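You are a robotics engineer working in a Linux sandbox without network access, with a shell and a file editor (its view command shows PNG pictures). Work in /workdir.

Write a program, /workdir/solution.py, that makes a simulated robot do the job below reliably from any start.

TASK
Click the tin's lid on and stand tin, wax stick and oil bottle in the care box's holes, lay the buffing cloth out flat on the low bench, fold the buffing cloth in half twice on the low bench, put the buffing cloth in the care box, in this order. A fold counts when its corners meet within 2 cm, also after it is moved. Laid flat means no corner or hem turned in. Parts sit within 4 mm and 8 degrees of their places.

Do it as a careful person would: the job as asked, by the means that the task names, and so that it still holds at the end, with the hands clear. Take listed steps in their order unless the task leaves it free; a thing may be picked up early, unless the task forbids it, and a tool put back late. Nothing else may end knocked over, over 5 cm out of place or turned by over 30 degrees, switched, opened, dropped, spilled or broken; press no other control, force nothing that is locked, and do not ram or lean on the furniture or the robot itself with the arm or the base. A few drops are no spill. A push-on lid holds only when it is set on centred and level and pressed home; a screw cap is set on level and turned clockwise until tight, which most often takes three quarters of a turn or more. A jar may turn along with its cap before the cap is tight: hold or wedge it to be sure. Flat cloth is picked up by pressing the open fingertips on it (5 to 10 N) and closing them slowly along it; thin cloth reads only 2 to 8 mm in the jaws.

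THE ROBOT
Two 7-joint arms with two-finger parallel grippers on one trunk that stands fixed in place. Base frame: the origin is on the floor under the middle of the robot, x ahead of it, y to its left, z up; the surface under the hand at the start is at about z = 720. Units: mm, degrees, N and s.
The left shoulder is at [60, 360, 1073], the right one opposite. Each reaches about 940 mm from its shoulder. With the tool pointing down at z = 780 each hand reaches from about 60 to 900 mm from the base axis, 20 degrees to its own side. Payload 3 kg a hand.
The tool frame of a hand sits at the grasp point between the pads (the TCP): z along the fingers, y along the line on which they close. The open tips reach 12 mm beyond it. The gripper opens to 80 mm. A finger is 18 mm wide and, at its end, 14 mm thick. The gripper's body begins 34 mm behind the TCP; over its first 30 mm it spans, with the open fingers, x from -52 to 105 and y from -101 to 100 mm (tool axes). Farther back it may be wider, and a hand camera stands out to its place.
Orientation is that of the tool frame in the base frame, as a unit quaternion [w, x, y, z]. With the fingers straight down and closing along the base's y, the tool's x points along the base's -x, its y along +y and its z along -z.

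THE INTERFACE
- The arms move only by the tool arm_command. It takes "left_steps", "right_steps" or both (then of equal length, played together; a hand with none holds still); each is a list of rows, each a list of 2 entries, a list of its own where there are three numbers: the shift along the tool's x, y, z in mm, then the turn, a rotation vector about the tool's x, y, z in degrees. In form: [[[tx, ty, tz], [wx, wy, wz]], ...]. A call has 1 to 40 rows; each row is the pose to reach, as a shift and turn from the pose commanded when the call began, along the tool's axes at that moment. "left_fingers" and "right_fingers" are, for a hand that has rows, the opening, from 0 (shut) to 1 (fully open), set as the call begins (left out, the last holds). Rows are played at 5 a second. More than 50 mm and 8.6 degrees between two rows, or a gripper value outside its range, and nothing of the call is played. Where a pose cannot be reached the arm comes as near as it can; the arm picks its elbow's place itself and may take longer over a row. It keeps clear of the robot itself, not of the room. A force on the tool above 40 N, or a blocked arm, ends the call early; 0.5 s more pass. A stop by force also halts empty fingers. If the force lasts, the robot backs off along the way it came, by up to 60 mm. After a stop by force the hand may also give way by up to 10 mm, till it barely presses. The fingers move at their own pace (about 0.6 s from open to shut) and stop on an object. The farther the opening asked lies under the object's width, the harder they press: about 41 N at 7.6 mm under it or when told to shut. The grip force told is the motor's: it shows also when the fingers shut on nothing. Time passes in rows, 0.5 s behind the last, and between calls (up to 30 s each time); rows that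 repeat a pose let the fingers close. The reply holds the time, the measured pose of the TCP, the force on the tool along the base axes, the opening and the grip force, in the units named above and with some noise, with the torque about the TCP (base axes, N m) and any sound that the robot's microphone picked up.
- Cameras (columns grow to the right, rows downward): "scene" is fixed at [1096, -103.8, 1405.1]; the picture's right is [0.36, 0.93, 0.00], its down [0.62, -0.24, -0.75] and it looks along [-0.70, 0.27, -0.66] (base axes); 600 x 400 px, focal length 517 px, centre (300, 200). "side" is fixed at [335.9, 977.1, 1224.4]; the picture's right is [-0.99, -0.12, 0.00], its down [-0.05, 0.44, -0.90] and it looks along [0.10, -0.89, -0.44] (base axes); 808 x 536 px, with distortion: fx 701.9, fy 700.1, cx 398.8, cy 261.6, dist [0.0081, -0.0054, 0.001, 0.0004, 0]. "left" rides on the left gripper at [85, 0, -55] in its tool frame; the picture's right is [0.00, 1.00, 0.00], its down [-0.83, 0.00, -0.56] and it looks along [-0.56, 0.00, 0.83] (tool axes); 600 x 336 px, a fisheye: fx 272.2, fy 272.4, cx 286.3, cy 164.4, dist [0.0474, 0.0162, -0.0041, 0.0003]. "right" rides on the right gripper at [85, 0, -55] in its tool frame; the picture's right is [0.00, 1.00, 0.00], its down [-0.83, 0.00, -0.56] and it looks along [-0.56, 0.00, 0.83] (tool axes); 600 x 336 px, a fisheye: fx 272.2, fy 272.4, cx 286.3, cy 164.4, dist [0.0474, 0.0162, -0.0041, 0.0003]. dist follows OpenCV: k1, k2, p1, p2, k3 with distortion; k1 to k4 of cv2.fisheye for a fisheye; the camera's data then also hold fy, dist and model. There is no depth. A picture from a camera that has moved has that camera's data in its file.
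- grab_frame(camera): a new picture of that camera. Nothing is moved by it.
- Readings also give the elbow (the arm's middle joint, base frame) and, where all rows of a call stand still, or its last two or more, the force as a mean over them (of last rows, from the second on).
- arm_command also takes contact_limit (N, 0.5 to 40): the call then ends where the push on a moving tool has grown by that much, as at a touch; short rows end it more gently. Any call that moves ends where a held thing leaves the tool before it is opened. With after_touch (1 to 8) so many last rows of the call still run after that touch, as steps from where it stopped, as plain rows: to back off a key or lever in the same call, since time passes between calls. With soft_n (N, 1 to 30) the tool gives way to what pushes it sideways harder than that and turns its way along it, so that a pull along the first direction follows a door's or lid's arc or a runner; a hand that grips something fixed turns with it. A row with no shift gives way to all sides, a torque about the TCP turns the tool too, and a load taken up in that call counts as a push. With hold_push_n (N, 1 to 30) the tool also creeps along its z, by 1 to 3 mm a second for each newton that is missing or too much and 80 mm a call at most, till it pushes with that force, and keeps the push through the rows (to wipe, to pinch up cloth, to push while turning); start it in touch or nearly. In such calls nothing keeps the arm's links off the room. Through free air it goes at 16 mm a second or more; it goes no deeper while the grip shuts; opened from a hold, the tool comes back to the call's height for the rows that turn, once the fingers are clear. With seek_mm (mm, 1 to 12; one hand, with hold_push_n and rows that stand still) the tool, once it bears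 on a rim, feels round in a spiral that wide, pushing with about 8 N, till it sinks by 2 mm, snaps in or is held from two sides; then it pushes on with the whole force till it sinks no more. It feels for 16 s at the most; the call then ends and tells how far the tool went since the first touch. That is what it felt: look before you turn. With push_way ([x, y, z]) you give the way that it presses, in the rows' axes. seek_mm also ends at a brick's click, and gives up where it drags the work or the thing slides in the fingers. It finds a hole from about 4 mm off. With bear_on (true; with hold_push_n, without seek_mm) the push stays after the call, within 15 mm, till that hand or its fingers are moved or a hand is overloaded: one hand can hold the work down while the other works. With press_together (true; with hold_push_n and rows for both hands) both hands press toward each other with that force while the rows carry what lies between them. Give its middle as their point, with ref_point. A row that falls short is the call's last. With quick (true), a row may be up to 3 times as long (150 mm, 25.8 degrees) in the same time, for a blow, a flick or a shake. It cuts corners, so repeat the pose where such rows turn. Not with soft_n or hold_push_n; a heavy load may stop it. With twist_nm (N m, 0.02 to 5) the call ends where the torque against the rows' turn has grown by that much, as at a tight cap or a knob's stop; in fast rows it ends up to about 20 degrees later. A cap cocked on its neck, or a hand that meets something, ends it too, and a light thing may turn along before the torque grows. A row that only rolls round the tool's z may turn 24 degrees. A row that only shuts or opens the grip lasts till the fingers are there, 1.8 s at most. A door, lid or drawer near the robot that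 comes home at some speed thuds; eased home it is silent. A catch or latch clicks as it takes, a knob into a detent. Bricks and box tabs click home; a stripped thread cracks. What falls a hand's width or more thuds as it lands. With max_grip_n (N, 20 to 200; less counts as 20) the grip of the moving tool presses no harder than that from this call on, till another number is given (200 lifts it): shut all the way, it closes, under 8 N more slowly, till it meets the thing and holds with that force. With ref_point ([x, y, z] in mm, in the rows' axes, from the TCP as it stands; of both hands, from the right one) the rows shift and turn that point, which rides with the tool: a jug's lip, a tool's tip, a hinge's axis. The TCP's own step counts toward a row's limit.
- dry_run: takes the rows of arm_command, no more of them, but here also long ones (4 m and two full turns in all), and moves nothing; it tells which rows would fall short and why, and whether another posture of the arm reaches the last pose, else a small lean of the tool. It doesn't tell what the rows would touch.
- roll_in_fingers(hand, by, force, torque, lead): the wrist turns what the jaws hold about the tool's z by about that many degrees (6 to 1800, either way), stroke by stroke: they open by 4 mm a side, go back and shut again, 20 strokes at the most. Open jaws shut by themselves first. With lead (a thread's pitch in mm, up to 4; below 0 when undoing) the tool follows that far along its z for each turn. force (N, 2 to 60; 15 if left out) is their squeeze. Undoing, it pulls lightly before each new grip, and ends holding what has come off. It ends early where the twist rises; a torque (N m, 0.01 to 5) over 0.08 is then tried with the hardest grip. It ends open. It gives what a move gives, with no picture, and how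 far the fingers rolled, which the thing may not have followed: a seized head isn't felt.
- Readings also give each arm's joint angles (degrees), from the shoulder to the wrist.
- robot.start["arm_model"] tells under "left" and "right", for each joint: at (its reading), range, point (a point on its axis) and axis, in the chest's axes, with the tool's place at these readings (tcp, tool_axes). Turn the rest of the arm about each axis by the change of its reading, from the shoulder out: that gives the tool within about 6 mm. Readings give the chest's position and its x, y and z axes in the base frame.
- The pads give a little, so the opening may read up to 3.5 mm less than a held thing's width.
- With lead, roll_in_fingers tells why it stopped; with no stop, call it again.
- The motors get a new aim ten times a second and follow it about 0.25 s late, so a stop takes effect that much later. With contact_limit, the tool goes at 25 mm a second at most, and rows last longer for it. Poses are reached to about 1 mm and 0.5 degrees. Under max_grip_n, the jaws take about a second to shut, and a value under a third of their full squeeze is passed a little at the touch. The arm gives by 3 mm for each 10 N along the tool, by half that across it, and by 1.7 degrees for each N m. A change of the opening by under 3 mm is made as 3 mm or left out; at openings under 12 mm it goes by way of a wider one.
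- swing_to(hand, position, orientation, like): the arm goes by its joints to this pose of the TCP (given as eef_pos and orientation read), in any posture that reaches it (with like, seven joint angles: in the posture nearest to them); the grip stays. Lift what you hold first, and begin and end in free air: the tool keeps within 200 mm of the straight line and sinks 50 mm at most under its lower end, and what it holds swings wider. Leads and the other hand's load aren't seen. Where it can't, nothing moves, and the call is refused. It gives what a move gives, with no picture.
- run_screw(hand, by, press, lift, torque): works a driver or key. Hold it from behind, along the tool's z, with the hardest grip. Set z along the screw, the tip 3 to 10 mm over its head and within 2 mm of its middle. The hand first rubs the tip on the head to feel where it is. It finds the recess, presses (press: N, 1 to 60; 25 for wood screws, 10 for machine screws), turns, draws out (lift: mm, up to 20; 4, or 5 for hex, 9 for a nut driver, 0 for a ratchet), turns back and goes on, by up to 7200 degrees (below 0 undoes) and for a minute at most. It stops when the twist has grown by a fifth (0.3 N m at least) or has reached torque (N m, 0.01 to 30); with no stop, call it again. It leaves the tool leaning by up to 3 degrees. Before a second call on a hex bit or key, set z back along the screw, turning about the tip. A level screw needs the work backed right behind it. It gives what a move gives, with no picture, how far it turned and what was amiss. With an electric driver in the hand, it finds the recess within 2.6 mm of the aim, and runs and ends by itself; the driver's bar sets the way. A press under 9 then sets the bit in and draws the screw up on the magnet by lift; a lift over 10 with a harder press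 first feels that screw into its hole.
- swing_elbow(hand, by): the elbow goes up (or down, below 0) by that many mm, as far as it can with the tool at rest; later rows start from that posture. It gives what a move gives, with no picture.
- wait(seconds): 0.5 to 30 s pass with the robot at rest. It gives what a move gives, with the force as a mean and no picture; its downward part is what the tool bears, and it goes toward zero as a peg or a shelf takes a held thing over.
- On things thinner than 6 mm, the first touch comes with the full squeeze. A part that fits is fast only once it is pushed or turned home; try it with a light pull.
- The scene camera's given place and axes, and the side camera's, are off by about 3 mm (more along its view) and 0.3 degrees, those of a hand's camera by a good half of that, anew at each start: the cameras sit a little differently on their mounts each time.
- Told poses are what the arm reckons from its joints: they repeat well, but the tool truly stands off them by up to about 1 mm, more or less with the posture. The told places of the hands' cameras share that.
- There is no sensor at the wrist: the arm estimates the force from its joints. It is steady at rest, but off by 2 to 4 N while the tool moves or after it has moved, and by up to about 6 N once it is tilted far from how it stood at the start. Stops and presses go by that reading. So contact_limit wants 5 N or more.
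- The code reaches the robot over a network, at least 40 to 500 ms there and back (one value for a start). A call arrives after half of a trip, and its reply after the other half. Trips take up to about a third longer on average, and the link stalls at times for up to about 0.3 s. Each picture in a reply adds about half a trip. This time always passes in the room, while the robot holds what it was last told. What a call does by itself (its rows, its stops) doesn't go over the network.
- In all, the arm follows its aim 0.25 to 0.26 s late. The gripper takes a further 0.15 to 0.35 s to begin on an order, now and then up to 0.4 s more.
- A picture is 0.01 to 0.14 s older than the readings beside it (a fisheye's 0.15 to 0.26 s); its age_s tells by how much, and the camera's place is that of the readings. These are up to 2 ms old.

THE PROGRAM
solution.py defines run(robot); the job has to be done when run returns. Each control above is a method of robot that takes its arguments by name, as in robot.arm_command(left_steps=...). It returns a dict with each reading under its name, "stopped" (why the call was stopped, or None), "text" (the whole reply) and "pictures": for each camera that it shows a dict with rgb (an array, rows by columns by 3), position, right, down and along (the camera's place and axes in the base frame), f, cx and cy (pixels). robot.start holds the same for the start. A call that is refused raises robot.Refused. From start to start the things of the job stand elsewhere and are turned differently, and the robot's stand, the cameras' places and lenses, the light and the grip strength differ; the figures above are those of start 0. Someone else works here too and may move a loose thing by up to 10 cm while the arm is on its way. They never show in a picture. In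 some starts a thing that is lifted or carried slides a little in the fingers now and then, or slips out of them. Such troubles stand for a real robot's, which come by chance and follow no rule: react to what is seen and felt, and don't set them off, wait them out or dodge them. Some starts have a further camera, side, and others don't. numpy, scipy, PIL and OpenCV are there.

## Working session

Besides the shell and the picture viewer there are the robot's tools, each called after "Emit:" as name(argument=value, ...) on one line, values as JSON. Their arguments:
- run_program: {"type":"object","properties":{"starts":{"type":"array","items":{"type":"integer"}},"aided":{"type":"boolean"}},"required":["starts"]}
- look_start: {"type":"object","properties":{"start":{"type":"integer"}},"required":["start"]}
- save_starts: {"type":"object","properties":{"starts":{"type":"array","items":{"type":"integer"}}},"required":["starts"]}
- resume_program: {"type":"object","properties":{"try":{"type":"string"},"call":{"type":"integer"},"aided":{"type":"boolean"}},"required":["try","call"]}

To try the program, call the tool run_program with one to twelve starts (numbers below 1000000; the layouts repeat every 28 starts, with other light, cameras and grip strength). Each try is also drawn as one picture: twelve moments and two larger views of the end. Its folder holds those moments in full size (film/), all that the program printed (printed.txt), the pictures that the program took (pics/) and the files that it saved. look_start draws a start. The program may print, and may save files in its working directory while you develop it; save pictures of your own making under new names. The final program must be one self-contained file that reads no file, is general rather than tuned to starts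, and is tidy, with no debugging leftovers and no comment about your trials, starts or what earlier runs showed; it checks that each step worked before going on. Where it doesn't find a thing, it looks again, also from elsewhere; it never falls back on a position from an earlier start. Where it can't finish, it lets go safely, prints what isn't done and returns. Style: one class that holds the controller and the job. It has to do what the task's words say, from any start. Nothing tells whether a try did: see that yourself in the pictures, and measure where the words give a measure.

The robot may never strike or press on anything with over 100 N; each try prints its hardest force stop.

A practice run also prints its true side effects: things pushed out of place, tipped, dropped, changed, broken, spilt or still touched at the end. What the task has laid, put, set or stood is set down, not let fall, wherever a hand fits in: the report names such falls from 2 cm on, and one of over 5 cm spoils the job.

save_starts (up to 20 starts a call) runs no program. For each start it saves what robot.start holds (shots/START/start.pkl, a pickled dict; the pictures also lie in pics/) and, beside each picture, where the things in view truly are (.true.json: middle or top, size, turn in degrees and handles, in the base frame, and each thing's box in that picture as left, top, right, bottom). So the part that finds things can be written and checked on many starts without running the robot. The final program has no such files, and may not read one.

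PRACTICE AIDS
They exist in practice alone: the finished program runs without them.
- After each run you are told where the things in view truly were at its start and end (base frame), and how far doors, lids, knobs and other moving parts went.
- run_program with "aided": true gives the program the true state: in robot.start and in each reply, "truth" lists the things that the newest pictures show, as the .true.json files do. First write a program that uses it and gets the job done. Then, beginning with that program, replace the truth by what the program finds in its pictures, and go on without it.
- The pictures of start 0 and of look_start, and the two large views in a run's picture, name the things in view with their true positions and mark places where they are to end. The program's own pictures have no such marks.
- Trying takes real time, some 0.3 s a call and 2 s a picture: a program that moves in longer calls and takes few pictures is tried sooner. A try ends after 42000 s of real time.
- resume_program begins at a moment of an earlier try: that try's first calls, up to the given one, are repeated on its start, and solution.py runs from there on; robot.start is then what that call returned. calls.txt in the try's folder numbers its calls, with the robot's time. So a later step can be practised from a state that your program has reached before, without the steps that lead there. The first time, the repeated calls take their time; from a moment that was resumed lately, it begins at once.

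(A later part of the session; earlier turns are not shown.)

```bash
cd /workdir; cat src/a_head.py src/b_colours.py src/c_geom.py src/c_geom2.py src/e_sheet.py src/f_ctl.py
```

```text
"""Packs a wood care box: lid on the tin; tin, wax stick and oil bottle into their holes;
the buffing cloth laid flat, folded twice and put in. Units: mm, degrees, N; base frame."""
from functools import lru_cache
from types import SimpleNamespace

import cv2
import numpy as np
from scipy.optimize import minimize
from scipy.spatial.transform import Rotation

UP = np.array([0.0, 0.0, 1.0])
SHOULDER = {'left': np.array([60.0, 360.0]), 'right': np.array([60.0, -360.0])}
CAMERA_AT = np.array([85.0, 0.0, -55.0])
CAMERA_ALONG = np.array([-0.5616, 0.0, 0.8275])

# Heights of the bench, the board and the parts of the box.
BENCH, BOARD, FLOOR, INSERT, RIM = 720.0, 737.0, 743.0, 761.0, 777.0

# Holes in the box's own frame: x, y and half the width.
HOLES = {'tin': (-65.5, 116.0, 27.8), 'stick': (9.8, 116.0, 11.3), 'bottle': (72.0, 116.0, 19.4)}

# Outlines from the middle of the foot to the middle of the top: radius, height and colour up to there.
PROFILES = {
    'lid': [(27.5, 0, 'green'), (27.5, 11, 'green'), (0, 12, 'green')],
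    'bottle': [(18, 0, 'glass'), (18, 18, 'glass'), (18, 53, 'grey'), (18, 65, 'glass'), (15, 72, 'glass'),
               (9.5, 77, 'glass'), (9.5, 92, 'cap'), (0, 92, 'cap')],
    'open tin': [(26, 0, 'mirror'), (26, 3, 'grey'), (26, 22, 'green'), (26, 34, 'grey'), (24, 34, 'grey'),
                 (0, 34, 'polish')],
    'tin': [(26, 0, 'mirror'), (26, 3, 'grey'), (26, 22, 'green'), (26, 26, 'grey'), (27.5, 26, 'green'),
            (27.5, 37, 'green'), (0, 38, 'green')],
    'stick': [(10, 0, 'wax'), (10, 23, 'wax'), (10, 50, 'grey'), (10, 57, 'wax'), (7.5, 62, 'wax'), (0, 62, 'wax')],
}
TELLTALES = {'lid': ('green',), 'bottle': ('glass',), 'open tin': ('polish', 'green'), 'tin': ('green',),
             'stick': ('wax',)}

# How high over a thing's foot the grasp point goes.
GRIP_HEIGHT = {'lid': 15, 'bottle': 65, 'open tin': 26, 'tin': 41, 'stick': 54}

# Side of the square cloth, how far inside a hem the middle of a pinching finger goes, and how much a pinch gathers.
CLOTH, INSET, PLEAT = 350.0, 14.0, 40.0

# The way down for a cloth folded in four, steep so that its plies land together: height over the end, distance to it.
STEEP = np.array([(166, 165), (143, 147), (127, 108), (81, 80), (31, 35), (11, 5), (0, 0)], float)

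# How far from its open side the folded cloth is held, and the ways down for its end: over the other end, and into the box.
HOLD = 85.0
OVER = [(145, 140), (56, 52), (0, 0)]
DOWN = [(190, 215), (140, 215), (122, 140), (88, 98), (55, 60), (22, 25), (0, 0)]

# The way down for the open cloth, level at first so that its hem trails from the first touch.
SWEEP = [(291, 290), (250, 190), (200, 115), (150, 62), (100, 28), (50, 8), (0, 0)]

# After so many seconds the cloth is not begun anew.
PATIENCE = 4200

# Hue, its tolerance and the least saturation, all measured from the colour of the bench.
COLOURS = {'polish': (-76, 11, 0.3), 'wax': (-58, 11, 0.23), 'glass': (-44, 13, 0.18), 'green': (190, 38, 0.15),
           'cap': (124, 30, 0.13), 'cloth': (143, 16, 0.33)}


def unit(v):
    return np.asarray(v, float) / np.linalg.norm(v)


def turn(axis, degrees):
    return Rotation.from_rotvec(unit(axis) * degrees, degrees=True).as_matrix()


def heading(degrees):
    return np.array([np.cos(np.radians(degrees)), np.sin(np.radians(degrees)), 0.0])


def azimuth(v):
    return np.degrees(np.arctan2(v[1], v[0]))


def wrap(degrees, period=360):
    return (degrees + period / 2) % period - period / 2


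def angle_between(a, b):
    return np.degrees(Rotation.from_matrix(a.T @ b).magnitude())


def at(xy, z):
    return np.array([xy[0], xy[1], z], float)


def tool(camera_side, lean=0.0, toward=None):
    """Fingers down with the camera toward an azimuth; the tips then lean toward another (default: the same)."""
    down = np.column_stack([heading(camera_side), heading(camera_side - 90), -UP])
    return turn(heading((camera_side if toward is None else toward) - 90), lean) @ down


def project(picture, points):
    """Pixels (column, row) of points in a hand camera's fisheye picture."""
    axes = np.array([picture['right'], picture['down'], picture['along']], np.float32)
    c = (points - picture['position']).astype(np.float32) @ axes.T
    r = np.hypot(c[..., 0], c[..., 1]) + 1e-6
    t = np.arctan2(r, c[..., 2])
    k1, k2, k3, k4 = (float(k) for k in picture['dist'])
    t2 = t * t
    s = t * (1 + t2 * (k1 + t2 * (k2 + t2 * (k3 + t2 * k4)))) / r
    return np.stack([picture['cx'] + picture['f'] * c[..., 0] * s, picture['cy'] + picture['fy'] * c[..., 1] * s], -1)


def sample(image, pixels):
    return cv2.remap(image, pixels.astype(np.float32), None, cv2.INTER_LINEAR)


def grid(low, high, z, step):
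    """Points of a level plane; rows run along x and columns along y."""
    x, y = np.meshgrid(np.arange(low[0], high[0], step), np.arange(low[1], high[1], step), indexing='ij')
    return np.stack([x, y, np.full(x.shape, float(z))], -1)


def twist(hand, position, axes):
    """Splits a tool's turn into its lean (a rotation vector) and its camera's azimuth, unwound as the wrist needs."""
    normal = np.cross(-UP, axes[:, 2])
    lean = normal / max(np.linalg.norm(normal), 1e-9) * np.degrees(np.arccos(np.clip(-axes[2, 2], -1, 1)))
    side = azimuth(Rotation.from_rotvec(-lean, degrees=True).apply(axes[:, 0]))
    middle = wrist_middle(hand, position)
    return lean, middle + wrap(side - middle)


def wrist_middle(hand, position):
    """The camera's azimuth with the last joint in the middle of its range."""
    return azimuth(position[:2] - SHOULDER[hand]) + (135 if hand == 'left' else 225)


def extension(hand, pose):
    """How far the wrist stands from the shoulder; the arm works well from about 230 to 710 mm."""
    back = pose[0] - 207 * pose[1][:, 2] - at(SHOULDER[hand], 1073)
    along = back @ pose[1][:, 2]
    return np.hypot(along, np.linalg.norm(back - along * pose[1][:, 2]) - 88)


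def at_ease(hand, pose):
    return 230 < extension(hand, pose) < 712 and abs(twist(hand, *pose)[1] - wrist_middle(hand, pose[0])) < 150


def rows_needed(hand, start, end, step, pace):
    (lean0, side0), (lean1, side1) = twist(hand, *start), twist(hand, *end)
    degrees = np.linalg.norm(lean1 - lean0) + abs(side1 - side0)
    return max(1, int(np.ceil(max(np.linalg.norm(end[0] - start[0]) / step, degrees / pace))))


def between(hand, start, end, count):
    (lean0, side0), (lean1, side1) = twist(hand, *start), twist(hand, *end)
    return [(start[0] + t * (end[0] - start[0]),
             Rotation.from_rotvec(lean0 + t * (lean1 - lean0), degrees=True).as_matrix()
             @ tool(side0 + t * (side1 - side0))) for t in np.arange(1, count + 1) / count]


def raised(pose, by):
    return pose[0] + by * UP, pose[1]


def hand_gap(pose, opening, points):
    """The least distance between some points and the hand, which is taken as a few boxes."""
    half = opening / 2
    boxes = np.array([[(-23, 0, -100), (23, 101, -34)], [(-52, 0, -84), (-22, 17, -44)],
                      [(72, 0, -85), (112, 22, -47)], [(-55, 0, -280), (55, 55, -100)],
                      [(-9, half, -12), (9, half + 14, 12)], [(-11, half, -34), (11, half + 27, -12)]])
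    local = (points - pose[0]) @ pose[1]
    local[:, 1] = abs(local[:, 1])
    beyond = np.maximum(np.maximum(boxes[:, :1] - local, local - boxes[:, 1:]), 0)
    return np.linalg.norm(beyond, axis=2).min()


def largest_patch(mask):
    """The pixels (column, row) round the largest patch of a mask."""
    mask = cv2.morphologyEx(mask.astype(np.uint8), cv2.MORPH_OPEN, np.ones((3, 3), np.uint8))
    contours = cv2.findContours(mask, cv2.RETR_EXTERNAL, cv2.CHAIN_APPROX_NONE)[0]
    contour = max(contours, key=cv2.contourArea, default=None)
    if contour is None or cv2.contourArea(contour) < 300:
        raise RuntimeError('the cloth is not to be seen')
    return contour[:, 0]


def cloth_outline(pictures, middle, reach, step, z=BENCH + 2):
    """The outline of the cloth on a level plane, within some reach of a point. Later pictures count for more."""
    plane = grid(middle[:2] - reach, middle[:2] + reach, z, step)
    votes = sum(3 ** k * sample(evidence(picture, 'cloth'), project(picture, plane)) for k, picture in enumerate(pictures))
    columns, rows = largest_patch(votes > 0).T
    return plane[rows, columns]


def area(outline):
    return cv2.contourArea(outline[:, :2].astype(np.float32))


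def corner(outline, toward):
    """The point of an outline that sticks out most toward an azimuth, and whether it is a clean right angle."""
    around = np.roll(outline, -np.argmax(outline @ heading(toward)), 0)
    tip, hems, offsets = around[0], [], []
    for side in (around, around[::-1]):
        distance = np.linalg.norm(side - tip, axis=1)
        points = side[np.argmax(distance > 10):np.argmax(distance > 55)]
        if len(points) < 5:
            return SimpleNamespace(point=tip, clean=False)
        hem = unit(points[-3:].mean(0) - points[:3].mean(0))
        hems.append(hem)
        offsets.append(abs(np.cross(points - tip, hem)[:, 2]).max())
    log('    corner', tip[:2].round(), 'angle %.0f' % np.degrees(np.arccos(hems[0] @ hems[1])), np.round(offsets, 1))  #D
    return SimpleNamespace(point=tip, clean=abs(hems[0] @ hems[1]) < 0.3 and max(offsets) < 7)


def corner_spread(outline, toward):
    """How far apart the corners of the plies lie; they make steps where the outline sticks out toward an azimuth."""
    tip = outline[np.argmax(outline @ heading(toward))]
    near = outline[np.linalg.norm(outline - tip, axis=1) < 45]
    first, last = (near[np.argmax(near @ heading(toward + side))] for side in (-31, 31))
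    return np.linalg.norm(first - last)


def quad(outline):
    """The four corners of a sheet (near right, near left, far left, far right), and how far its hems stray."""
    yaw = wrap(cv2.minAreaRect(outline[:, :2].astype(np.float32))[2], 90)
    corners = np.array([outline[np.argmax(outline @ heading(yaw + side))] for side in (225, 135, 45, 315)])
    polygon = corners[:, :2].astype(np.float32)
    return corners, max(abs(cv2.pointPolygonTest(polygon, (float(x), float(y)), True)) for x, y, _ in outline[::3])


def sides(corners):
    """Lengths of the near, left, far and right sides."""
    return np.linalg.norm(np.roll(corners, -1, 0) - corners, axis=1)


def taut(hang, travel):
    """The way down that keeps a hanging cloth taut, level at first and steep at last: height over the end, distance to it."""
    return [(t * (hang + 15), t * t * travel) for t in np.linspace(1, 0, 7)]


def lowest_sight(picture):
    """The line of sight to the lowest tip of the hanging cloth."""
    pixels = largest_patch(evidence(picture, 'cloth') > 0)
    matrix = np.array([[picture['f'], 0, picture['cx']], [0, picture['fy'], picture['cy']], [0, 0, 1]])
    flat = cv2.fisheye.undistortPoints(pixels[None].astype(float), matrix, np.array(picture['dist'], float))[0]
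    sights = flat @ np.array([picture['right'], picture['down']]) + picture['along']
    return unit(sights[np.argmin(sights[:, 2] / np.hypot(sights[:, 0], sights[:, 1]))])


def meeting(origins, sights):
    """The point nearest to some lines, and how far it is off them."""
    across = np.eye(3) - np.einsum('ij,ik->ijk', sights, sights)
    point = np.linalg.solve(across.sum(0), np.einsum('ijk,ik->j', across, origins))
    return point, np.linalg.norm(np.einsum('ijk,ik->ij', across, point - origins), axis=1).max()


class CareBoxJob:
    """The controller of both arms, and the job."""

    def __init__(self, robot):
        self.robot = robot
        self.reading = robot.start
        self.aim = {hand: self.pose(hand) for hand in SHOULDER}
        self.white = {hand: bench_tint(robot.start['pictures'][hand]) for hand in SHOULDER}
        self.camera_error = {hand: np.zeros(2) for hand in SHOULDER}
        self.box = None
        self.bench = None
        self.things = {}
        self.load = None
        self.sounds = ''
        self.lid_on = False

    # ---------------------------------------------------------------- arms and cameras

    @staticmethod
    def attempt(step, *arguments, **options):
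        """Does a step if it can; tells whether it could."""
        try:
            step(*arguments, **options)
        except RuntimeError as error:
            log('ERROR (attempt)', step.__name__, error)  #D
            return False
        return True

    def pose(self, hand):
        w, x, y, z = self.reading[hand + '_orientation']
        return np.array(self.reading[hand + '_eef_pos'], float), Rotation.from_quat([x, y, z, w]).as_matrix()

    def opening(self, hand):
        return self.reading[hand + '_opening']

    def rows(self, hand, path):
        position, axes = self.aim[hand]
        return [[((p - position) @ axes).tolist(), Rotation.from_matrix(axes.T @ a).as_rotvec(degrees=True).tolist()]
                for p, a in path]

    def play(self, paths, fingers=None, **options):
        """Plays a list of poses for each hand; tells whether a touch ended it. Any other stop is an error."""
        feeling = 'contact_limit' in options or 'hold_push_n' in options
        for first in range(0, len(next(iter(paths.values()))), 40):
            call = {hand + '_steps': self.rows(hand, path[first:first + 40]) for hand, path in paths.items()}
            call.update({hand + '_fingers': width / 80 for hand, width in (fingers or {}).items()})
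            self.reading = self.robot.arm_command(**call, **options)
            self.sounds += str(self.reading.get('heard') or '')
            stopped, short = self.reading['stopped'], any('out of reach' in key for key in self.reading)
            dev_call(self, paths, first, options)  #D
            for hand, path in paths.items():
                (position, axes), (goal, goal_axes) = self.pose(hand), path[first:first + 40][-1]
                if stopped or feeling or np.linalg.norm(position - goal) > 2:
                    self.aim[hand] = position, axes
                else:
                    self.aim[hand] = goal, goal_axes
            if stopped and 'left the tool' in stopped:
                self.load = None
            elif stopped and feeling:
                return True
            if stopped or short:
                raise RuntimeError(stopped or 'an arm fell short')
        return False

    def move(self, *legs, step=45, pace=8, rest=0, fingers=None, **options):
        """Goes straight through the legs, each of which gives a pose for one hand or both."""
        paths = {hand: [self.aim[hand]] for leg in legs for hand in leg}
        for leg in legs:
            ends = {hand: leg.get(hand, path[-1]) for hand, path in paths.items()}
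            count = max(rows_needed(hand, paths[hand][-1], end, step, pace) for hand, end in ends.items())
            for hand, end in ends.items():
                paths[hand] += between(hand, paths[hand][-1], end, count)
        return self.play({hand: path[1:] + path[-1:] * rest for hand, path in paths.items()}, fingers, **options)

    def stay(self, hands, rows, width=None, **options):
        fingers = None if width is None else {hand: width for hand in hands}
        return self.play({hand: [self.aim[hand]] * rows for hand in hands}, fingers, **options)

    def settle(self, hand, pose, **options):
        """Moves to a pose in free air and takes out what the arm misses it by."""
        self.move({hand: pose}, rest=2, **options)
        if np.linalg.norm(self.pose(hand)[0] - pose[0]) > 0.4:
            self.aim[hand] = self.pose(hand)
            self.move({hand: pose}, rest=1)

    def swing(self, hand, pose):
        """Goes through free air to a pose, and arrives with the elbow up."""
        reach = azimuth(pose[0][:2] - SHOULDER[hand])
        roll = twist(hand, *pose)[1] - 180 - reach
        sign = 1 if hand == 'right' else -1
        x, y, z, w = Rotation.from_matrix(pose[1]).as_quat().tolist()
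        try:
            self.reading = self.robot.swing_to(hand=hand, position=pose[0].tolist(), orientation=[w, x, y, z],
                                               like=[float(sign * reach), 20, 0, 110, 0, 60, float(-sign * roll)])
        except self.robot.Refused as refusal:
            raise RuntimeError(str(refusal)) from refusal
        dev_call(self, {hand: [pose]}, 0, {'swing': 1})  #D
        self.aim[hand] = self.pose(hand)
        if self.reading['stopped']:
            raise RuntimeError(self.reading['stopped'])

    def can_follow(self, hand, poses):
        if not all(at_ease(hand, pose) for pose in poses):
            return False
        path = [self.aim[hand]]
        for pose in poses:
            path += between(hand, path[-1], pose, min(rows_needed(hand, path[-1], pose, 200, 40), 39 // len(poses)))
        reply = self.robot.dry_run(**{hand + '_steps': self.rows(hand, path[1:])})
        dev_dry(self, hand, poses, reply)  #D
        return not any('fall short' in key for key in reply)

    def picture(self, hand):
        reply = self.robot.grab_frame(camera=hand)
        picture = dict(reply['pictures'][hand])
        across, down = self.camera_error[hand]
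        picture['position'] = picture['position'] + across * picture['right'] + down * picture['down']
        dev_picture(self, hand, picture, reply)  #D
        load = self.load if self.load and self.load.hand == hand else None
        return prepare(picture, self.white[hand], self.pose(hand), self.opening(hand), load)

    @staticmethod
    def viewpoint(target, distance, side=180, slant=0):
        """The pose from which a hand's camera looks at a point from above, or by a slant from its own side."""
        axes = tool(side, 34 - slant)
        return target - axes @ (distance * CAMERA_ALONG + CAMERA_AT), axes

    def look(self, hand, pose):
        self.move({hand: pose}, rest=2, fingers=None if self.load else {hand: 80})
        return self.picture(hand)

    def overlook(self, target, distance, side=90, hand='left'):
        """A picture of a point from as nearly above as the arm allows."""
        poses = [self.viewpoint(target, distance, side, slant) for slant in range(0, 60, 5)]
        picture = self.look(hand, next((pose for pose in poses if extension(hand, pose) < 680), poses[-1]))
        self.raise_elbows([hand])
        return picture

    def rise(self, hand, z):
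        position, axes = self.aim[hand]
        if position[2] < z - 1:
            away = position[:2] - SHOULDER[hand]
            clear = SHOULDER[hand] + unit(away) * np.clip(np.linalg.norm(away), 400, 720)
            self.move({hand: (at(position, min(z, max(position[2], 830))), axes)}, {hand: (at(clear, z), axes)})

    def park(self, hand):
        place = at(SHOULDER[hand] + (440, 0), 1100)
        if np.linalg.norm(self.aim[hand][0] - place) > 10:
            if not self.attempt(self.rise, hand, 950) and self.aim[hand][0][2] < 880:
                self.attempt(self.move, {hand: raised(self.aim[hand], 890 - self.aim[hand][0][2])})
            self.swing(hand, (place, tool(180)))

    def unwind(self, hand):
        """Brings an arm whose elbow has wandered back into a plain posture."""
        joints = self.reading[hand + '_joint angles']
        if max(abs(joints[2]), abs(joints[4])) > 25:
            self.rise(hand, 950)
            position, axes = self.aim[hand]
            away = SHOULDER[hand] + 540 * unit(position[:2] - SHOULDER[hand])
            self.swing(hand, (at(away, 1000), tool(150 if hand == 'left' else 260)))

    def raise_elbows(self, hands=tuple(SHOULDER)):
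        """Lifts an elbow that has wandered sideways, with the tool at rest."""
        for hand in hands:
            joints = self.reading[hand + '_joint angles']
            if abs(joints[1]) > 12 and abs(joints[2]) > 30:
                try:
                    self.reading = self.robot.swing_elbow(hand=hand, by=200)
                except self.robot.Refused:
                    continue
                dev_call(self, {hand: [self.aim[hand]]}, 0, {'elbow': 1})  #D
                self.aim[hand] = self.pose(hand)
```

```bash
cd /workdir; cat src/g_rigid.py src/i_job.py src/z_dev.py dev/c6.py dev/build.sh
```

```text
    # ---------------------------------------------------------------- finding the box and the things

    def in_box(self, x, y, z):
        return self.box.middle + self.box.axes @ (x, y, z)

    def seat(self, name):
        return self.in_box(*HOLES[name][:2], FLOOR + height(name) / 2)

    def in_hole(self, name, pose):
        return name in HOLES and tilt(pose) < 1 and np.linalg.norm(pose.middle - self.seat(name)) < 5

    def find_box(self):
        """Finds the box, and how far the left camera sits off its told place; tells whether the box has been moved."""
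        self.park('right')
        old = self.box
        stowed = [name for name, pose in self.things.items() if self.in_hole(name, pose)]
        targets = [(540, 60), (540, -120), (560, 240), (660, 60), (440, 0)]
        for target in [None, old.middle + (30, 80, 0), *targets] if old else targets:
            box = old if target is None else spot_box(self.overlook(at(target, INSERT), 440, 180))
            if not box:
                continue
            over = box.middle + box.axes @ (5, 116, INSERT + 150 + (60 if self.load else 0))
            box, error, contrast = fit_box([self.look('left', (over, tool(side))) for side in (235, 145, 55)], box)
            log('box', box.middle.round(1), round(azimuth(box.axes[:, 0]), 1), 'camera', error.round(1), 'contrast %.2f' % contrast)  #D
            if contrast > 0.5:
                self.box = box
                self.bench = at(box.middle, BENCH) if old is None else self.bench
                self.camera_error['left'] += error
                self.things.update({name: SimpleNamespace(middle=self.seat(name), axes=box.axes) for name in stowed})
                return old is None or np.linalg.norm(box.middle - old.middle) > 5
        raise RuntimeError('the care box was not found')

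    def box_in_place(self, picture):
        box, _, contrast = fit_box([picture], self.box)
        shift = box.middle + 116 * box.axes[:, 1] - self.in_box(0, 116, 0)
        log('    box check', shift.round(1), 'contrast %.2f' % contrast)  #D
        return contrast > 0.3 and np.linalg.norm(shift) < 5

    def survey(self, names, around=None):
        """Looks for things from three sides: all over the board and the bench, or close round a point."""
        self.rise('left', 880)
        self.unwind('left')
        if around is None:
            views = [(self.in_box(-20, 200, BOARD), 320, 90, 30), (self.in_box(0, 200, BOARD), 320, 180, 30),
                     (self.in_box(50, 150, BOARD), 430, 180, 0)]
        else:
            views = [(around, 260, 80, 15), (around, 260, 190, 15), (around, 280, 135, -10),
                     (around, 300, 180, 35), (around, 300, 120, 35)]
        poses = [pose for pose in (self.viewpoint(*view) for view in views) if at_ease('left', pose)][:3]
        pictures = [self.look('left', pose) for pose in poses if self.can_follow('left', [pose])][::-1]
        for name in names:
            self.things.pop(name, None)
        for name in sorted(names, key=list(PROFILES).index):
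            pose = search(name, pictures, self.box, self.things) if len(pictures) > 1 else None
            dev_thing(self, name, pose, 'survey')  #D
            if pose and pose.match > (0.5 if name == 'lid' else 0.08):
                self.things[name] = pose

    def find(self, name):
        """Makes sure that a thing's place is known; unless it stands upright, it is looked at from close by."""
        for around in (None, self.in_box(-60, 330, BOARD), self.in_box(200, 200, BOARD), self.in_box(0, 0, BOARD)):
            if name not in self.things:
                self.survey([name], around)
        if name in self.things and tilt(self.things[name]) > 1:
            self.survey([name], self.things[name].middle)
        if name not in self.things:
            raise RuntimeError(f'the {name} was not found')
        return self.things[name]

    def confirm(self, name, picture):
        """Refits a thing in a close picture, and tells how far it moved; forgets it if it is no longer there."""
        old = self.things.pop(name)
        middle, spread = old.middle, np.array([4, 4, 0, 0, 0, 8])
        if tilt(old) < 1:
            middle = at(middle, terrain(self.box, outside(name, old)).max() + height(name) / 2)
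        above = RIM - 4 if self.in_hole(name, old) else 0
        pose = climb(matcher(name, [picture], 4, self.things, above=above), middle, old.axes, spread)
        pose = climb(matcher(name, [picture], 1.5, self.things, above=above), pose.middle, pose.axes, spread / 4, 8, 30)
        dev_thing(self, name, pose, 'confirm')  #D
        if pose.match < (0.6 if name == 'lid' else 0.15):
            raise RuntimeError(f'the {name} is no longer in its place')
        self.things[name] = pose
        return np.linalg.norm(pose.middle - old.middle)

    def obstacles(self, name, pose, ground):
        """Points of what stands round a pose, but for the named thing and the ground that it rests on."""
        points = grid(pose[0] - 250, pose[0] + 250, 0, 3).reshape(-1, 3)
        points[:, 2] = terrain(self.box, points)
        level = points[:, 2] <= ground + 1
        points[level & (np.linalg.norm(points[:, :2] - pose[0][:2], axis=1) < 75), 2] -= 10
        keep = ~level | (np.arange(len(points)) % 7 == 0)
        return np.vstack([points[keep]] + [outside(other, p) for other, p in self.things.items() if other != name])

    def choose(self, hand, name, poses, width, ground, before=(), enough=8):
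        """Of some poses, the first that is clear enough of all else and in reach; failing that, the clearest."""
        gaps = [min(hand_gap(pose, width, self.obstacles(name, pose, ground)), enough) for pose in poses]
        order = [k for k in np.argsort(np.negative(gaps), kind='stable') if gaps[k] > 0.5 and at_ease(hand, poses[k])]
        for k in order[:10]:
            if self.can_follow(hand, [*before, raised(poses[k], 100), poses[k]]):
                log('   chose', k, 'gap %.1f' % gaps[k], 'side %.0f' % twist(hand, *poses[k])[1])  #D
                return poses[k]
        return None

    # ---------------------------------------------------------------- picking and placing

    def grip_poses(self, name, lean=0):
        """Ways to take a thing: from above if it stands, else across it with the hand leaning toward its top."""
        thing = self.things[name]
        axis = thing.axes[:, 2]
        if tilt(thing) < 1:
            point = thing.middle + (GRIP_HEIGHT[name] - height(name) / 2) * UP
            sides = np.arange(45, 300, 15.0) if name != 'stick' else azimuth(thing.axes[:, 0]) + np.arange(0, 360, 90)
            return [(point, tool(side)) for side in sorted(sides, key=lambda side: abs(wrap(side - 165)))]
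        point = thing.middle + axis * (height(name) / 2 - (12 if squat(name) else 18))
        point[2] = max(point[2], outside(name, thing)[:, 2].min() + 14.5 + 9 * np.sin(np.radians(lean)))
        return [(point, tool(azimuth(axis) + flip, lean, azimuth(-axis))) for flip in (0, 180)]

    def ground_under(self, name):
        return terrain(self.box, outside(name, self.things[name])).min()

    def pick(self, hand, name, grip):
        """Takes a thing by the given pose, which follows the thing if a last look shows it a little elsewhere."""
        width = 2 * radius(name)
        self.rise(hand, 865)
        hover = raised(grip, max(outside(name, self.things[name])[:, 2].max() + 45 - grip[0][2], 60))
        self.move({hand: (at(grip[0], max(hover[0][2], 865)), grip[1])}, {hand: hover}, rest=2, fingers={hand: 80})
        old = self.things[name]
        if self.confirm(name, self.picture(hand)) > 12:
            raise RuntimeError(f'the {name} has been moved')
        thing = self.things[name]
        spin = thing.axes @ old.axes.T if name == 'stick' or tilt(thing) > 1 else np.eye(3)
        grip = thing.middle + spin @ (grip[0] - old.middle), spin @ grip[1]
        self.settle(hand, raised(grip, 32), fingers={hand: min(width + 18, 80)})
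        if self.move({hand: grip}, step=8, contact_limit=8):
            self.things.pop(name)
            raise RuntimeError(f'the fingers met something on the way to the {name}')
        self.stay([hand], 3, 0)
        del self.things[name]
        if abs(self.opening(hand) - width + 1) > 5:
            raise RuntimeError(f'the {name} is not in the fingers')
        position, axes = self.pose(hand)
        middle = (thing.middle - position) @ axes * (1, 0, 1)
        self.load = SimpleNamespace(name=name, hand=hand, middle=middle, axes=axes.T @ thing.axes)

    def holding_at(self, middle, axes):
        """The hand's pose, turned as given, that puts the middle of its load at a point."""
        return middle - axes @ self.load.middle, axes

    def carry(self, pose, over=0):
        """Carries the load to a pose, clear of what stands on the way."""
        hand, name = self.load.hand, self.load.name
        start = self.aim[hand]
        way = np.linspace(start[0], pose[0], 20)
        tops = [outside(other, thing)[:, 2].max() for other, thing in self.things.items()
                if np.linalg.norm(way[:, :2] - thing.middle[:2], axis=1).min() < 85]
        z = max(max([RIM, *tops]) + 14 + GRIP_HEIGHT[name], 820, start[0][2] + over)
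        self.move({hand: (at(start[0], z), start[1])}, {hand: (at(pose[0], max(z, pose[0][2])), pose[1])},
                  {hand: pose}, step=30, rest=2)

    def release(self, spare=20):
        hand, self.load = self.load.hand, None
        self.stay([hand], 2, min(self.opening(hand) + spare, 80))
        position, axes = self.aim[hand]
        self.move({hand: (position - 35 * axes[:, 2], axes)}, step=12)

    def set_down(self, pose):
        """Sets the load down at a pose, by touch, and lets go."""
        hand, name = self.load.hand, self.load.name
        self.carry(raised(pose, 15))
        self.move({hand: raised(pose, -12)}, step=4, contact_limit=6)
        position, axes = self.pose(hand)
        self.things[name] = SimpleNamespace(middle=position + axes @ self.load.middle, axes=axes @ self.load.axes)
        self.release()

    def free_spots(self, name):
        """Places on the bench in front of the board that the left hand reaches with ease."""
        spots = [self.in_box(x, y, BENCH) for x in (215, 245, 275) for y in (150, 200, 100, 50, 0, -50)]
        spots = [spot for spot in spots if np.linalg.norm(spot[:2] - SHOULDER['left']) < 775
                 and all(np.linalg.norm(spot[:2] - p.middle[:2]) > 90 for o, p in self.things.items() if o != name)]
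        return sorted(spots, key=lambda spot: np.linalg.norm(spot[:2] - SHOULDER['left']) > 730)

    def resting_poses(self, name, grip, lean, sides):
        """Poses of a hand with this grip that rest the thing on a free spot, leaning as given toward each side."""
        thing = self.things[name]
        axis = thing.axes[:, 2]
        spin = azimuth(axis) if tilt(thing) > 1 else azimuth(grip[1][:, 0])
        tip = turn(heading(spin + 90), lean - tilt(thing))
        lowest = ((outside(name, thing) - grip[0]) @ tip.T)[:, 2].min()
        poses = []
        for spot in self.free_spots(name):
            for side in sides:
                change = turn(UP, side - spin) @ tip
                poses.append((at(spot + change @ (grip[0] - thing.middle), BENCH - lowest), change @ grip[1]))
        return poses

    def stand_up(self, name):
        """Moves a thing to a free spot: upright if a hand can manage that, else lying so that it can next time."""
        slope, width, ground = tilt(self.things[name]), 2 * radius(name) + 18, self.ground_under(name)
        rock = 22 if squat(name) else 0
        if slope < 50:
            ways = [(hand, min(slope, lean), 0, range(55, 415, 45)) for hand in SHOULDER for lean in (30, 15, 0)]
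        else:
            ways = [('left', 24, rock, (55, 40, 70)), ('left', 0, 90, (55,)), ('right', 0, 90, (55, 145, 190))]
        self.unwind('left')
        for hand, lean, end_lean, sides in ways:
            if hand == 'right':
                self.park('left')
            for option in self.grip_poses(name, lean)[:1 if end_lean < 90 < 2 * slope else 6]:
                grip = self.choose(hand, name, [option], width, ground, enough=3)
                rest = grip and self.choose(hand, name, self.resting_poses(name, grip, end_lean, sides), width, BENCH,
                                            [raised(grip, 100)])
                if rest:
                    self.pick(hand, name, grip)
                    self.set_down(rest)
                    if hand == 'right':
                        self.park(hand)
                    return self.survey([name], self.things[name].middle)
        self.things.pop(name)
        raise RuntimeError(f'no hand can get at the {name}')

    def standing(self, name, firmly=False):
        """Has a thing stand upright in the left hand's reach, and if asked wholly on one level, as it must to be pressed on."""
        for _ in range(4):
            thing = self.find(name)
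            ring = thing.middle + (radius(name) - 2) * np.array([heading(a) for a in range(0, 360, 20)])
            handy = at_ease('left', (at(thing.middle, 880), tool(180)))
            if tilt(thing) < 1 and handy and not (firmly and np.ptp(terrain(self.box, ring)) > 0):
                return
            self.stand_up(name)
        raise RuntimeError(f'the {name} does not stand')

    def take(self, name):
        self.unwind('left')
        grip = self.choose('left', name, self.grip_poses(name), 2 * radius(name) + 18, self.ground_under(name))
        if grip is None:
            self.things.pop(name)
            raise RuntimeError(f'the left hand cannot get at the {name}')
        self.pick('left', name, grip)

    def put_aside(self):
        """Sets the load down on a free spot, turned as it is."""
        hand, name = self.load.hand, self.load.name
        axes = self.aim[hand][1]
        lowest = outside(name, SimpleNamespace(middle=0, axes=axes @ self.load.axes))[:, 2].min()
        poses = [self.holding_at(at(spot, BENCH - lowest), axes) for spot in self.free_spots(name)]
        pose = self.choose(hand, name, poses, 2 * radius(name) + 18, BENCH)
        if pose is None:
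            raise RuntimeError(f'there is no free spot for the {name}')
        self.set_down(pose)

    # ---------------------------------------------------------------- lid, tin, wax stick and bottle

    def over_tin(self, axes):
        """The hand's pose, turned as given, with the lid in it home on the tin."""
        rise = height('tin') - height('open tin') / 2 - height('lid') / 2
        return self.holding_at(self.things['open tin'].middle + rise * UP, axes)

    def press_lid(self, home):
        """Sets the lid on, feels for the rim if it sits high, and presses; tells whether it clicked."""
        self.settle('left', raised(home, 16))
        self.sounds = ''
        self.move({'left': raised(home, -6)}, step=3, contact_limit=6)
        log('   lid touch', (self.pose('left')[0] - home[0]).round(1))  #D
        touch = self.pose('left')[0][2]
        if touch > home[0][2] + 4:
            self.stay(['left'], 3, hold_push_n=10, seek_mm=4)
            log('   lid seek', (self.pose('left')[0] - home[0]).round(1))  #D
        if 'snap' not in self.sounds and self.pose('left')[0][2] < max(home[0][2] + 6.5, touch - 4):
            self.stay(['left'], 8, hold_push_n=30)
            if 'snap' not in self.sounds:
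                self.move({'left': raised(self.aim['left'], -16)}, step=1, contact_limit=40)
        log('   lid pressed', (self.pose('left')[0] - home[0]).round(1), self.sounds)  #D
        return 'snap' in self.sounds

    def close_tin(self):
        """Clicks the lid on, and is left holding the shut tin by it."""
        self.standing('open tin', firmly=True)
        self.standing('lid')
        self.take('lid')
        side = azimuth(self.aim['left'][1][:, 0])
        sides = sorted(np.arange(45, 300, 15.0), key=lambda s: abs(wrap(s - side)))
        home = self.choose('left', 'open tin', [self.over_tin(tool(s)) for s in sides], 70, BOARD)
        if home is None:
            raise RuntimeError('the lid cannot be brought over the tin')
        for shift in (0, 2.5, -2.5):
            self.carry(raised(home, 70))
            if self.confirm('open tin', self.picture('left')) > 12:
                raise RuntimeError('the tin has been moved')
            home = self.over_tin(home[1])
            if self.press_lid((home[0] + shift * home[1][:, 0], home[1])):
                position, axes = self.pose('left')
                self.load.name, self.lid_on = 'tin', True
                self.load.middle = (self.things.pop('open tin').middle + 2 * UP - position) @ axes * (1, 0, 1)
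                self.load.middle[2] = GRIP_HEIGHT['tin'] - height('tin') / 2
                return self.move({'left': raised(self.aim['left'], 30)})
        raise RuntimeError('the lid did not click')

    def over_hole(self, name):
        """The hand's pose with its load in the hole."""
        axes = self.aim['left'][1]
        if name == 'stick':
            spins = wrap(azimuth(self.box.axes[:, 0]) - azimuth((axes @ self.load.axes)[:, 0]) + np.arange(0, 360, 90))
        else:
            spins = np.arange(-180, 180, 6.0)
        poses = [self.holding_at(self.seat(name), turn(UP, spin) @ axes) for spin in sorted(spins, key=abs)]
        home = self.choose('left', name, poses, self.opening('left') + 7, FLOOR, enough=3)
        if home is None:
            raise RuntimeError(f'the {name} cannot be brought over its hole')
        return home

    def stow(self, name):
        """Stands a thing in its hole."""
        if not self.load:
            if self.in_hole(name, self.find(name)):
                return
            self.standing(name)
            self.take(name)
        home, depth = self.over_hole(name), INSERT - FLOOR
        self.carry(raised(home, depth + 30))
        if not self.box_in_place(self.picture('left')):
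            self.rise('left', 950)
            self.take_stock()
            home = self.over_hole(name)
            self.carry(raised(home, depth + 30))
        self.settle('left', raised(home, depth + 6))
        self.move({'left': raised(home, -6)}, step=3, contact_limit=6)
        log('   insert', name, (self.pose('left')[0] - home[0]).round(1))  #D
        if self.pose('left')[0][2] > home[0][2] + 5:
            self.stay(['left'], 3, hold_push_n=8, seek_mm=4)
            log('   seek', name, (self.pose('left')[0] - home[0]).round(1))  #D
        if self.pose('left')[0][2] > home[0][2] + 10:
            raise RuntimeError(f'the {name} did not go into its hole')
        self.things[name] = SimpleNamespace(middle=self.seat(name), axes=self.box.axes)
        self.release(7)
        self.move({'left': raised(home, 70)}, rest=2, fingers={'left': 80})
        self.confirm(name, self.picture('left'))
        if not self.in_hole(name, self.things[name]):
            del self.things[name]
            raise RuntimeError(f'the {name} does not stand in its hole')

    # ---------------------------------------------------------------- the job

    def take_stock(self):
        """Looks where the box stands, and if that is news, where the things are."""
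        if self.find_box():
            names = ['tin'] if self.lid_on else ['lid', 'open tin']
            self.survey([name for name in names + ['stick', 'bottle'] if not (self.load and self.load.name == name)
                         and not (name in self.things and self.in_hole(name, self.things[name]))])

    def recover(self):
        """After a step with the small things has failed: sets down what is still held, and frees the hands."""
        self.stay(SHOULDER, 3)
        if self.load and self.opening(self.load.hand) < 8:
            self.load = None
        for hand in SHOULDER:
            holds = self.load and self.load.hand == hand
            self.move({hand: raised(self.aim[hand], max(900 - self.aim[hand][0][2], 0))},
                      fingers=None if holds else {hand: 80})
        if self.load and (self.load.hand == 'right' or self.load.name == 'lid'):
            self.put_aside()
        self.take_stock()
        if self.load:
            self.put_aside()

    def persist(self, step, *arguments, tries=4):
        for _ in range(tries - 1):
            try:
                return step(*arguments)
            except RuntimeError as error:
                log('ERROR', error)  #D
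                self.attempt(self.recover)
        return step(*arguments)


import pickle, time, traceback
DEV = SimpleNamespace(n=0, truth=None, t=time.time(), width={2: 32, 4: 48}, roll={2: 5, 4: 3}, xe=64, short=9, pitch=28, apex=6, down=0, hold=88, spread=99, again=0, path=DOWN)
TRUE = {'open tin': 'polish tin', 'tin': 'polish tin', 'lid': 'polish lid', 'stick': 'wax stick', 'bottle': 'oil bottle', 'cloth': 'buffing cloth', 'box': 'care box'}
def log(*a):
    with open('log.txt', 'a') as f: print(*a, file=f)
def true(name):
    for t in DEV.truth or []:
        if t['name'] == TRUE[name] and 'centre' in t: return t
def dev_call(job, paths, first, options):
    DEV.n += 1; r = job.reading; DEV.truth = r.get('truth')
    known = ('eef_pos', 'orientation', 'force', 'torque', 'opening', 'angles', 'elbow', 'chest', 'clock', 'text', 'pictures', 'truth', 'stopped', 'joints allow', 'stops so far')
    extra = {k: v for k, v in r.items() if not any(w in k for w in known)}
    for h, p in paths.items():
        pm, rm = job.pose(h); g = p[first:first + 40][-1]
        log(f'  #{DEV.n} {h[0]} t={r["clock"]} rt={time.time()-DEV.t:.0f} n={len(p)} {",".join(k[:6] for k in options)} at {pm.round()} err {(pm-g[0]).round(1)} {angle_between(rm, g[1]):.1f} F {np.round(r[h+"_contact_force"])} op {r[h+"_opening"]} J {np.round(r[h+"_joint angles"]).astype(int).tolist()} {r["stopped"] or ""} {extra or ""}')
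def dev_dry(job, hand, poses, reply):
    DEV.n += 1
    bad = [v for k, v in reply.items() if 'fall short' in k]
    if bad: log(f'  #{DEV.n} dry {hand} {poses[-1][0].round()} side {twist(hand, *poses[-1])[1]:.0f} FAIL', str(bad)[:140])
def dev_picture(job, hand, picture, reply):
    DEV.n += 1; DEV.truth = reply.get('truth')
    import inspect
    note = [f.function for f in inspect.stack()[2:5] if f.function not in ('look', '<listcomp>')][0]
    log(f'  #{DEV.n} picture {hand} {note}', ' '.join(f"{k[0]}{np.array(true(k)['centre']).astype(int).tolist()}/{true(k)['tilt']}" for k in ('tin', 'lid', 'stick', 'bottle') if true(k)) if not getattr(DEV, 'cloth', 0) else '')
    if getattr(DEV, 'cloth', 0) and true('cloth'): t = true('cloth'); log('     cloth', np.array(t['own_corners']).astype(int).tolist(), 'top', t['top_z'], 'open', t['lies_open'])
    pickle.dump({'pic': picture, 'truth': DEV.truth, 'white': job.white[hand], 'load': job.load and dict(vars(job.load)), 'last': {k: v for k, v in job.reading.items() if k not in ('pictures', 'text', 'arm_model')}}, open(f'p{DEV.n:03d}_{note}.pkl', 'wb'))
def dev_thing(job, name, pose, note):
    t = true(name)
    if pose is None: return log('   ', note, name, 'None')
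    log('   ', note, name, pose.middle.round(1), 'tilt %.0f az %.0f match %.2f' % (tilt(pose), azimuth(pose.axes[:, 2 if tilt(pose) > 1 else 0]), pose.match), t and f"err {(pose.middle - t['centre']).round(1)} true tilt {t['tilt']}")
def dev_cloth():
    t = true('cloth')
    if not t: return ''
    K = np.array(t['own_corners'], float)
    return 'TRUE open %.2f top %.0f sides %s diag %s z %s' % (t['lies_open'], t['top_z'], sides(K).round().astype(int).tolist(), np.linalg.norm(K[:2] - K[2:], axis=1).round().astype(int).tolist(), (K[:, 2] - 720).astype(int).tolist())
def dev_rel():
    t = true('cloth')
    if not t: return 'unseen'
    K = np.array(t['own_corners'], float); o = np.argsort(K[:, 2], kind='stable')
    return 'TRUE spread %.0f / %.0f' % tuple(max(np.linalg.norm((a - b)[:n]) for a in K for b in K) for n in (2, 3)) + ' %s top %d' % ((K - (*K[0, :2], 720)).round().astype(int).tolist(), t['top_z'])
def dev_tip(tip):
    t = true('cloth')
    if not t: return ''
    K = np.array(t['own_corners'], float); d = K - tip
    return 'true %s z %s' % (d[np.argmin(np.linalg.norm(d, axis=1))].round().astype(int).tolist(), np.sort(d[:, 2]).astype(int).tolist())
def dev_abs():
    t = true('cloth')
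    return np.array(t['own_corners']).astype(int).tolist() if t else ''
DEV.pinch = lambda job, poses, width, plies: job.pinch(poses, width)

def run(robot):
    import os, re, random
    m = re.search(r'start(\d+)', os.getcwd()); v = int(m.group(1)) if m else int(os.environ.get('V', 0))
    k = STARTS.index(v) if v in STARTS else v
    DEV.k = k - 5; DEV.spread = 36; DEV.j = k * 5
    def vary():
        DEV.k += 5; j = DEV.k
        DEV.w2 = (52, 58)[j % 2]; DEV.slow = j // 2 % 2; DEV.path1 = ('taut', 'steep')[(j // 4 + j) % 2]; DEV.leave1 = ('flat', 'sweep')[j % 3 == 2]
        DEV.leave2 = ('sweep', 'none', 'flat')[j % 3]
        log('  == variant', {k: x for k, x in vars(DEV).items() if k in ('w2', 'slow', 'path1', 'leave1', 'leave2')})
    def spine():
        DEV.j += 1; j = DEV.j
        DEV.w3, DEV.drift = ((36, 0), (30, 1), (28, 0), (40, 1))[j % 4]
        was = DEV.leave2
        DEV.leave2 = ('sweep', 'none', 'flat')[j % 3]; DEV.leave3 = ('flat', 'none')[j % 3 == 1]
        log('  == spine after', was, 'w3', DEV.w3, 'drift', DEV.drift, 'leave', DEV.leave2, DEV.leave3)
    def practise(corners):
        for _ in range(int(os.environ.get('REPS', 3))):
            enough(); spine()
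            corners = job.lay_quartered(*job.take_spine(corners))
        spine(); log('  == to box')
        return corners
    def enough():
        if time.time() - DEV.t > LIMIT: raise TimeoutError('time')
    DEV.enough, DEV.vary, DEV.practise = enough, vary, practise
    job = CareBoxJob(robot)
    try:
        job.take_stock()
        if not os.environ.get('NORIGID'):
            job.persist(job.close_tin)
            for name in HOLES: job.persist(job.stow, name)
    except Exception as e:
        log('FATAL', traceback.format_exc()[-500:])
        job.load = None; job.attempt(job.recover)
    DEV.cloth = 1
    try:
        for _ in range(int(os.environ.get('ROUNDS', 9))):
            job.pack_cloth(); log('  == boxed')
            job.park('right')
    except TimeoutError:
        log('FATAL time')
    except Exception as e:
        log('FATAL', traceback.format_exc()[-600:])
    job.free_hands()
STARTS = [196, 198, 200, 202, 204, 205, 207, 209, 213, 216, 218, 222]
LIMIT = 8400
#!/bin/bash
# usage: build.sh main.py   (dev build)
cd /workdir; cat src/[a-y]_*.py src/z_dev.py "$@" > solution.py; python -m py_compile solution.py
```

```bash
cd /workdir; cat dev/xb.sh dev/xr.sh dev/xv.py; grep -n "^def " dev/x1.py; ls runs | tail -8; ls runs/049_start218 | head -40; cat dev/ck.py | head -40; cat dev/cz.py | head -50
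```

```text
#!/bin/bash
# xb.sh 'python body of plan(job)'
cd /workdir; printf 'def plan(job):\n    %s\n' "$1" > dev/plan.py; dev/build.sh dev/known.py dev/x1.py dev/plan.py
#!/bin/bash
cd /workdir; for d in $(ls -d runs/* | tail -${1:-1}); do echo $d; grep -E -A${2:-0} "  == |FATAL|ERROR" $d/log.txt | grep -v '^--' | sed -e 's/TRUE spread//' -e 's/  == //' | cut -c1-150; done
import sys,glob; sys.path.insert(0,'/workdir/dev')
from show import *
d=sorted(glob.glob('runs/*'))[-int(sys.argv[1])]
fs=[f for f in sorted(glob.glob(d+'/p*.pkl')) if any(k in f for k in sys.argv[2].split(','))]
ims=[]
for f in fs:
    o=raw(f); ims.append((255*(o/255.)**0.75).astype('uint8'))
mont(ims,'dev/m.png',3,float(sys.argv[3]) if len(sys.argv)>3 else 0.8)
2:def snap(job, note, hands=('left',)):
5:def xpinch(job, poses, width, push, drift=None, slack=0):
16:def held(job):
19:def sweep(job, way, h):
23:def xlay(job, hang, h, steep=1.06):
31:def xsee(job, end, span):
37:def spread():
40:def fold2(job, W=80, N=8, along=2, left=17, right=9, slack=0, steep=1.06):
50:def spine(job, corners, W=48, N=8, nose=-4, drift=1, roll=0, left=17, right=9, steep=1.06, how='sweep'):
65:def run(robot):
69:def fixed(job, cam):
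72:def umbrella(job, W=48, N=8, inset=9):
90:def take_end(job, corners, W, face, N=8, drift=0, roll=0, left=17, right=9, layers=2):
99:def first_view(job):
102:def cfold(job, W=48, face=6, N=8, drift=0, roll=0, left=17, right=9, back=28, how='press', xe=370):
125:def where(job, note, cam='left'):
128:def touchdowns(job, paths, W=48, face=6):
138:def dfold(job, W=48, face=6, N=8, drift=0, roll=0, left=17, right=9, short=50, z=24, drag=0, opening=70, sweep=0):
161:def efold(job, W=34, face=-4, N=8, roll=4, left=19, right=18, short=35, z=26, far=540, opening=44, sweep=50, drift=1, apex=(160, 139), low=22):
184:def obox(job, corners, W=44, face=-4, N=8, roll=6, left=20, right=18, z=24, opening=44, how='lift', xe=62):
211:def gfold(job, W=34, face=-4, N=8, roll=4, left=19, right=18, short=35, z=26, far=540, opening=44, irons=(), dy=0, hands=('left', 'right'), tilt=0):
243:def pinches(job, cases, inset=75):
256:def filmed(job, poses, width, plies):
264:def cycles(job, n):
268:def packet_view(job):
271:def KK(): return np.array(true('cloth')['own_corners'], float)
272:def tp(job, variants, land=None):
298:def land1(job, goal, way, W):
301:def centre(job, variants):
314:def land2(job, goal, way, W):
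318:def land3(job, goal, way, W):
327:def lead(tips, way, pitch, side):
330:def flipbox(job, corners, hold=87, W=48, roll=3, N=10, path=DOWN, lean=0, xe=64, flip=True):
357:def ideal(k):
360:def closeups(job, k, views=((0, 34), (-70, 58), (70, 58)), note=''):
369:def spread_out(job, k, start=50, roll=3, N=10, width=80, stride=16, skew=0):
377:def cpose(job, k, inside, closing, z=BENCH + 14, roll=0):
382:def c_spread(job, k, inside=16, closing=90, width=44, N=12):
386:def c_drag(job, k, inside=14, far=25, N=15, closing=90):
394:def c_twist(job, k, inside=16, by=80, N=15):
399:def c_pinch(job, k, inside=24, closing=0, width=40, N=8, up=10, out=0):
404:def trials(job, k, steps):
409:def c_push(job, k, inside=14, far=25, N=15, closing=90):
414:def c_iron(job, k, **v): spread_out(job, k, **v)
415:def trials(job, k, steps, views=((180, 45),)):
420:def c_profile(job, k, inside=70, back=25):
426:def c_draw(job, k, far=35, N=15):
431:def trials(job, k, steps, views=((180, 45),), stop=False):
044_start213
045_start213
046_start213
047_start213
048_start218
049_start218
050_start218
051_start218
calls.txt
film
film.png
log.txt
p001_trials.pkl
p009_closeups.pkl
p017_closeups.pkl
p022_snap.pkl
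p030_closeups.pkl
p036_snap.pkl
p042_closeups.pkl
p048_snap.pkl
p054_closeups.pkl
pics
printed.txt
solution.py
# ck.py COLS run.start:K:lo:hi ... : raw crops round one own corner in all pictures
import sys,glob; sys.path.insert(0,'/workdir/dev')
from show import *
ims=[]
for a in sys.argv[2:]:
    d,k,lo,hi=a.split(':'); d=glob.glob('runs/'+d.replace('.','_start'))[0]
    for f in sorted(glob.glob(d+'/p*.pkl')):
        n=int(f.split('/p')[-1][:3])
        if not int(lo)<=n<=int(hi): continue
        D=pickle.load(open(f,'rb')); t=th(D,'buffing cloth')
        if not t: continue
        c=np.array(t['own_corners'],float)[int(k)]; u,v=project(D['pic'],c[None])[0]; dist=np.linalg.norm(c-D['pic']['position'])
        if not (20<u<580 and 15<v<320): continue
        s=200/(100*272/dist); M=np.array([[s,0,100-s*u],[0,s,100-s*v]])
        o=cv2.warpAffine(D['pic']['rgb'][:,:,::-1].copy(),M,(200,200),flags=cv2.INTER_CUBIC); o=(255*(o/255.)**0.75).astype('uint8'); cv2.circle(o,(100,100),2,(0,0,255),-1)
        cv2.putText(o,f'{d[-3:]} {n} K{k} z{c[2]-720:.0f} {f.split("/")[-1][5:9]}',(3,14),0,0.45,(0,255,255),1); ims.append(o)
mont(ims,'/workdir/dev/m.png',int(sys.argv[1]),1)
# cz.py COLS run.start:n,n,... : close top views of the cloth corner nearest to the camera
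import sys,glob; sys.path.insert(0,'/workdir/dev')
from show import *
ims=[]
for a in sys.argv[2:]:
    d,ns=a.split(':'); d=glob.glob('runs/'+d.replace('.','_start'))[0]
    for n in ns.split(','):
        f=glob.glob(f'{d}/p{int(n):03d}_*.pkl')[0]; D=pickle.load(open(f,'rb')); t=th(D,'buffing cloth'); K=np.array(t['own_corners'],float)
        i=np.argmin(np.linalg.norm(K-D['pic']['position'],axis=1)); c=K[i]; h=45; res=0.4
        o=ortho(D['pic'],c[0]-h,c[0]+h,c[1]-h,c[1]+h,722,res)[:,:,::-1].copy()
        g=o.astype(float); o=np.clip((g-g.mean((0,1)))*1.5+g.mean((0,1))+20,0,255).astype('uint8')
        p=project(D['pic'],K[i:i+1]); cv2.circle(o,(int(h/res),int(h/res)),2,(0,0,255),-1)
        cv2.putText(o,f'{d[-3:]} {n} K{i} z{c[2]-720:.0f}',(3,14),0,0.5,(0,255,255),1); ims.append(o)
mont(ims,'/workdir/dev/m.png',int(sys.argv[1]),1)
```

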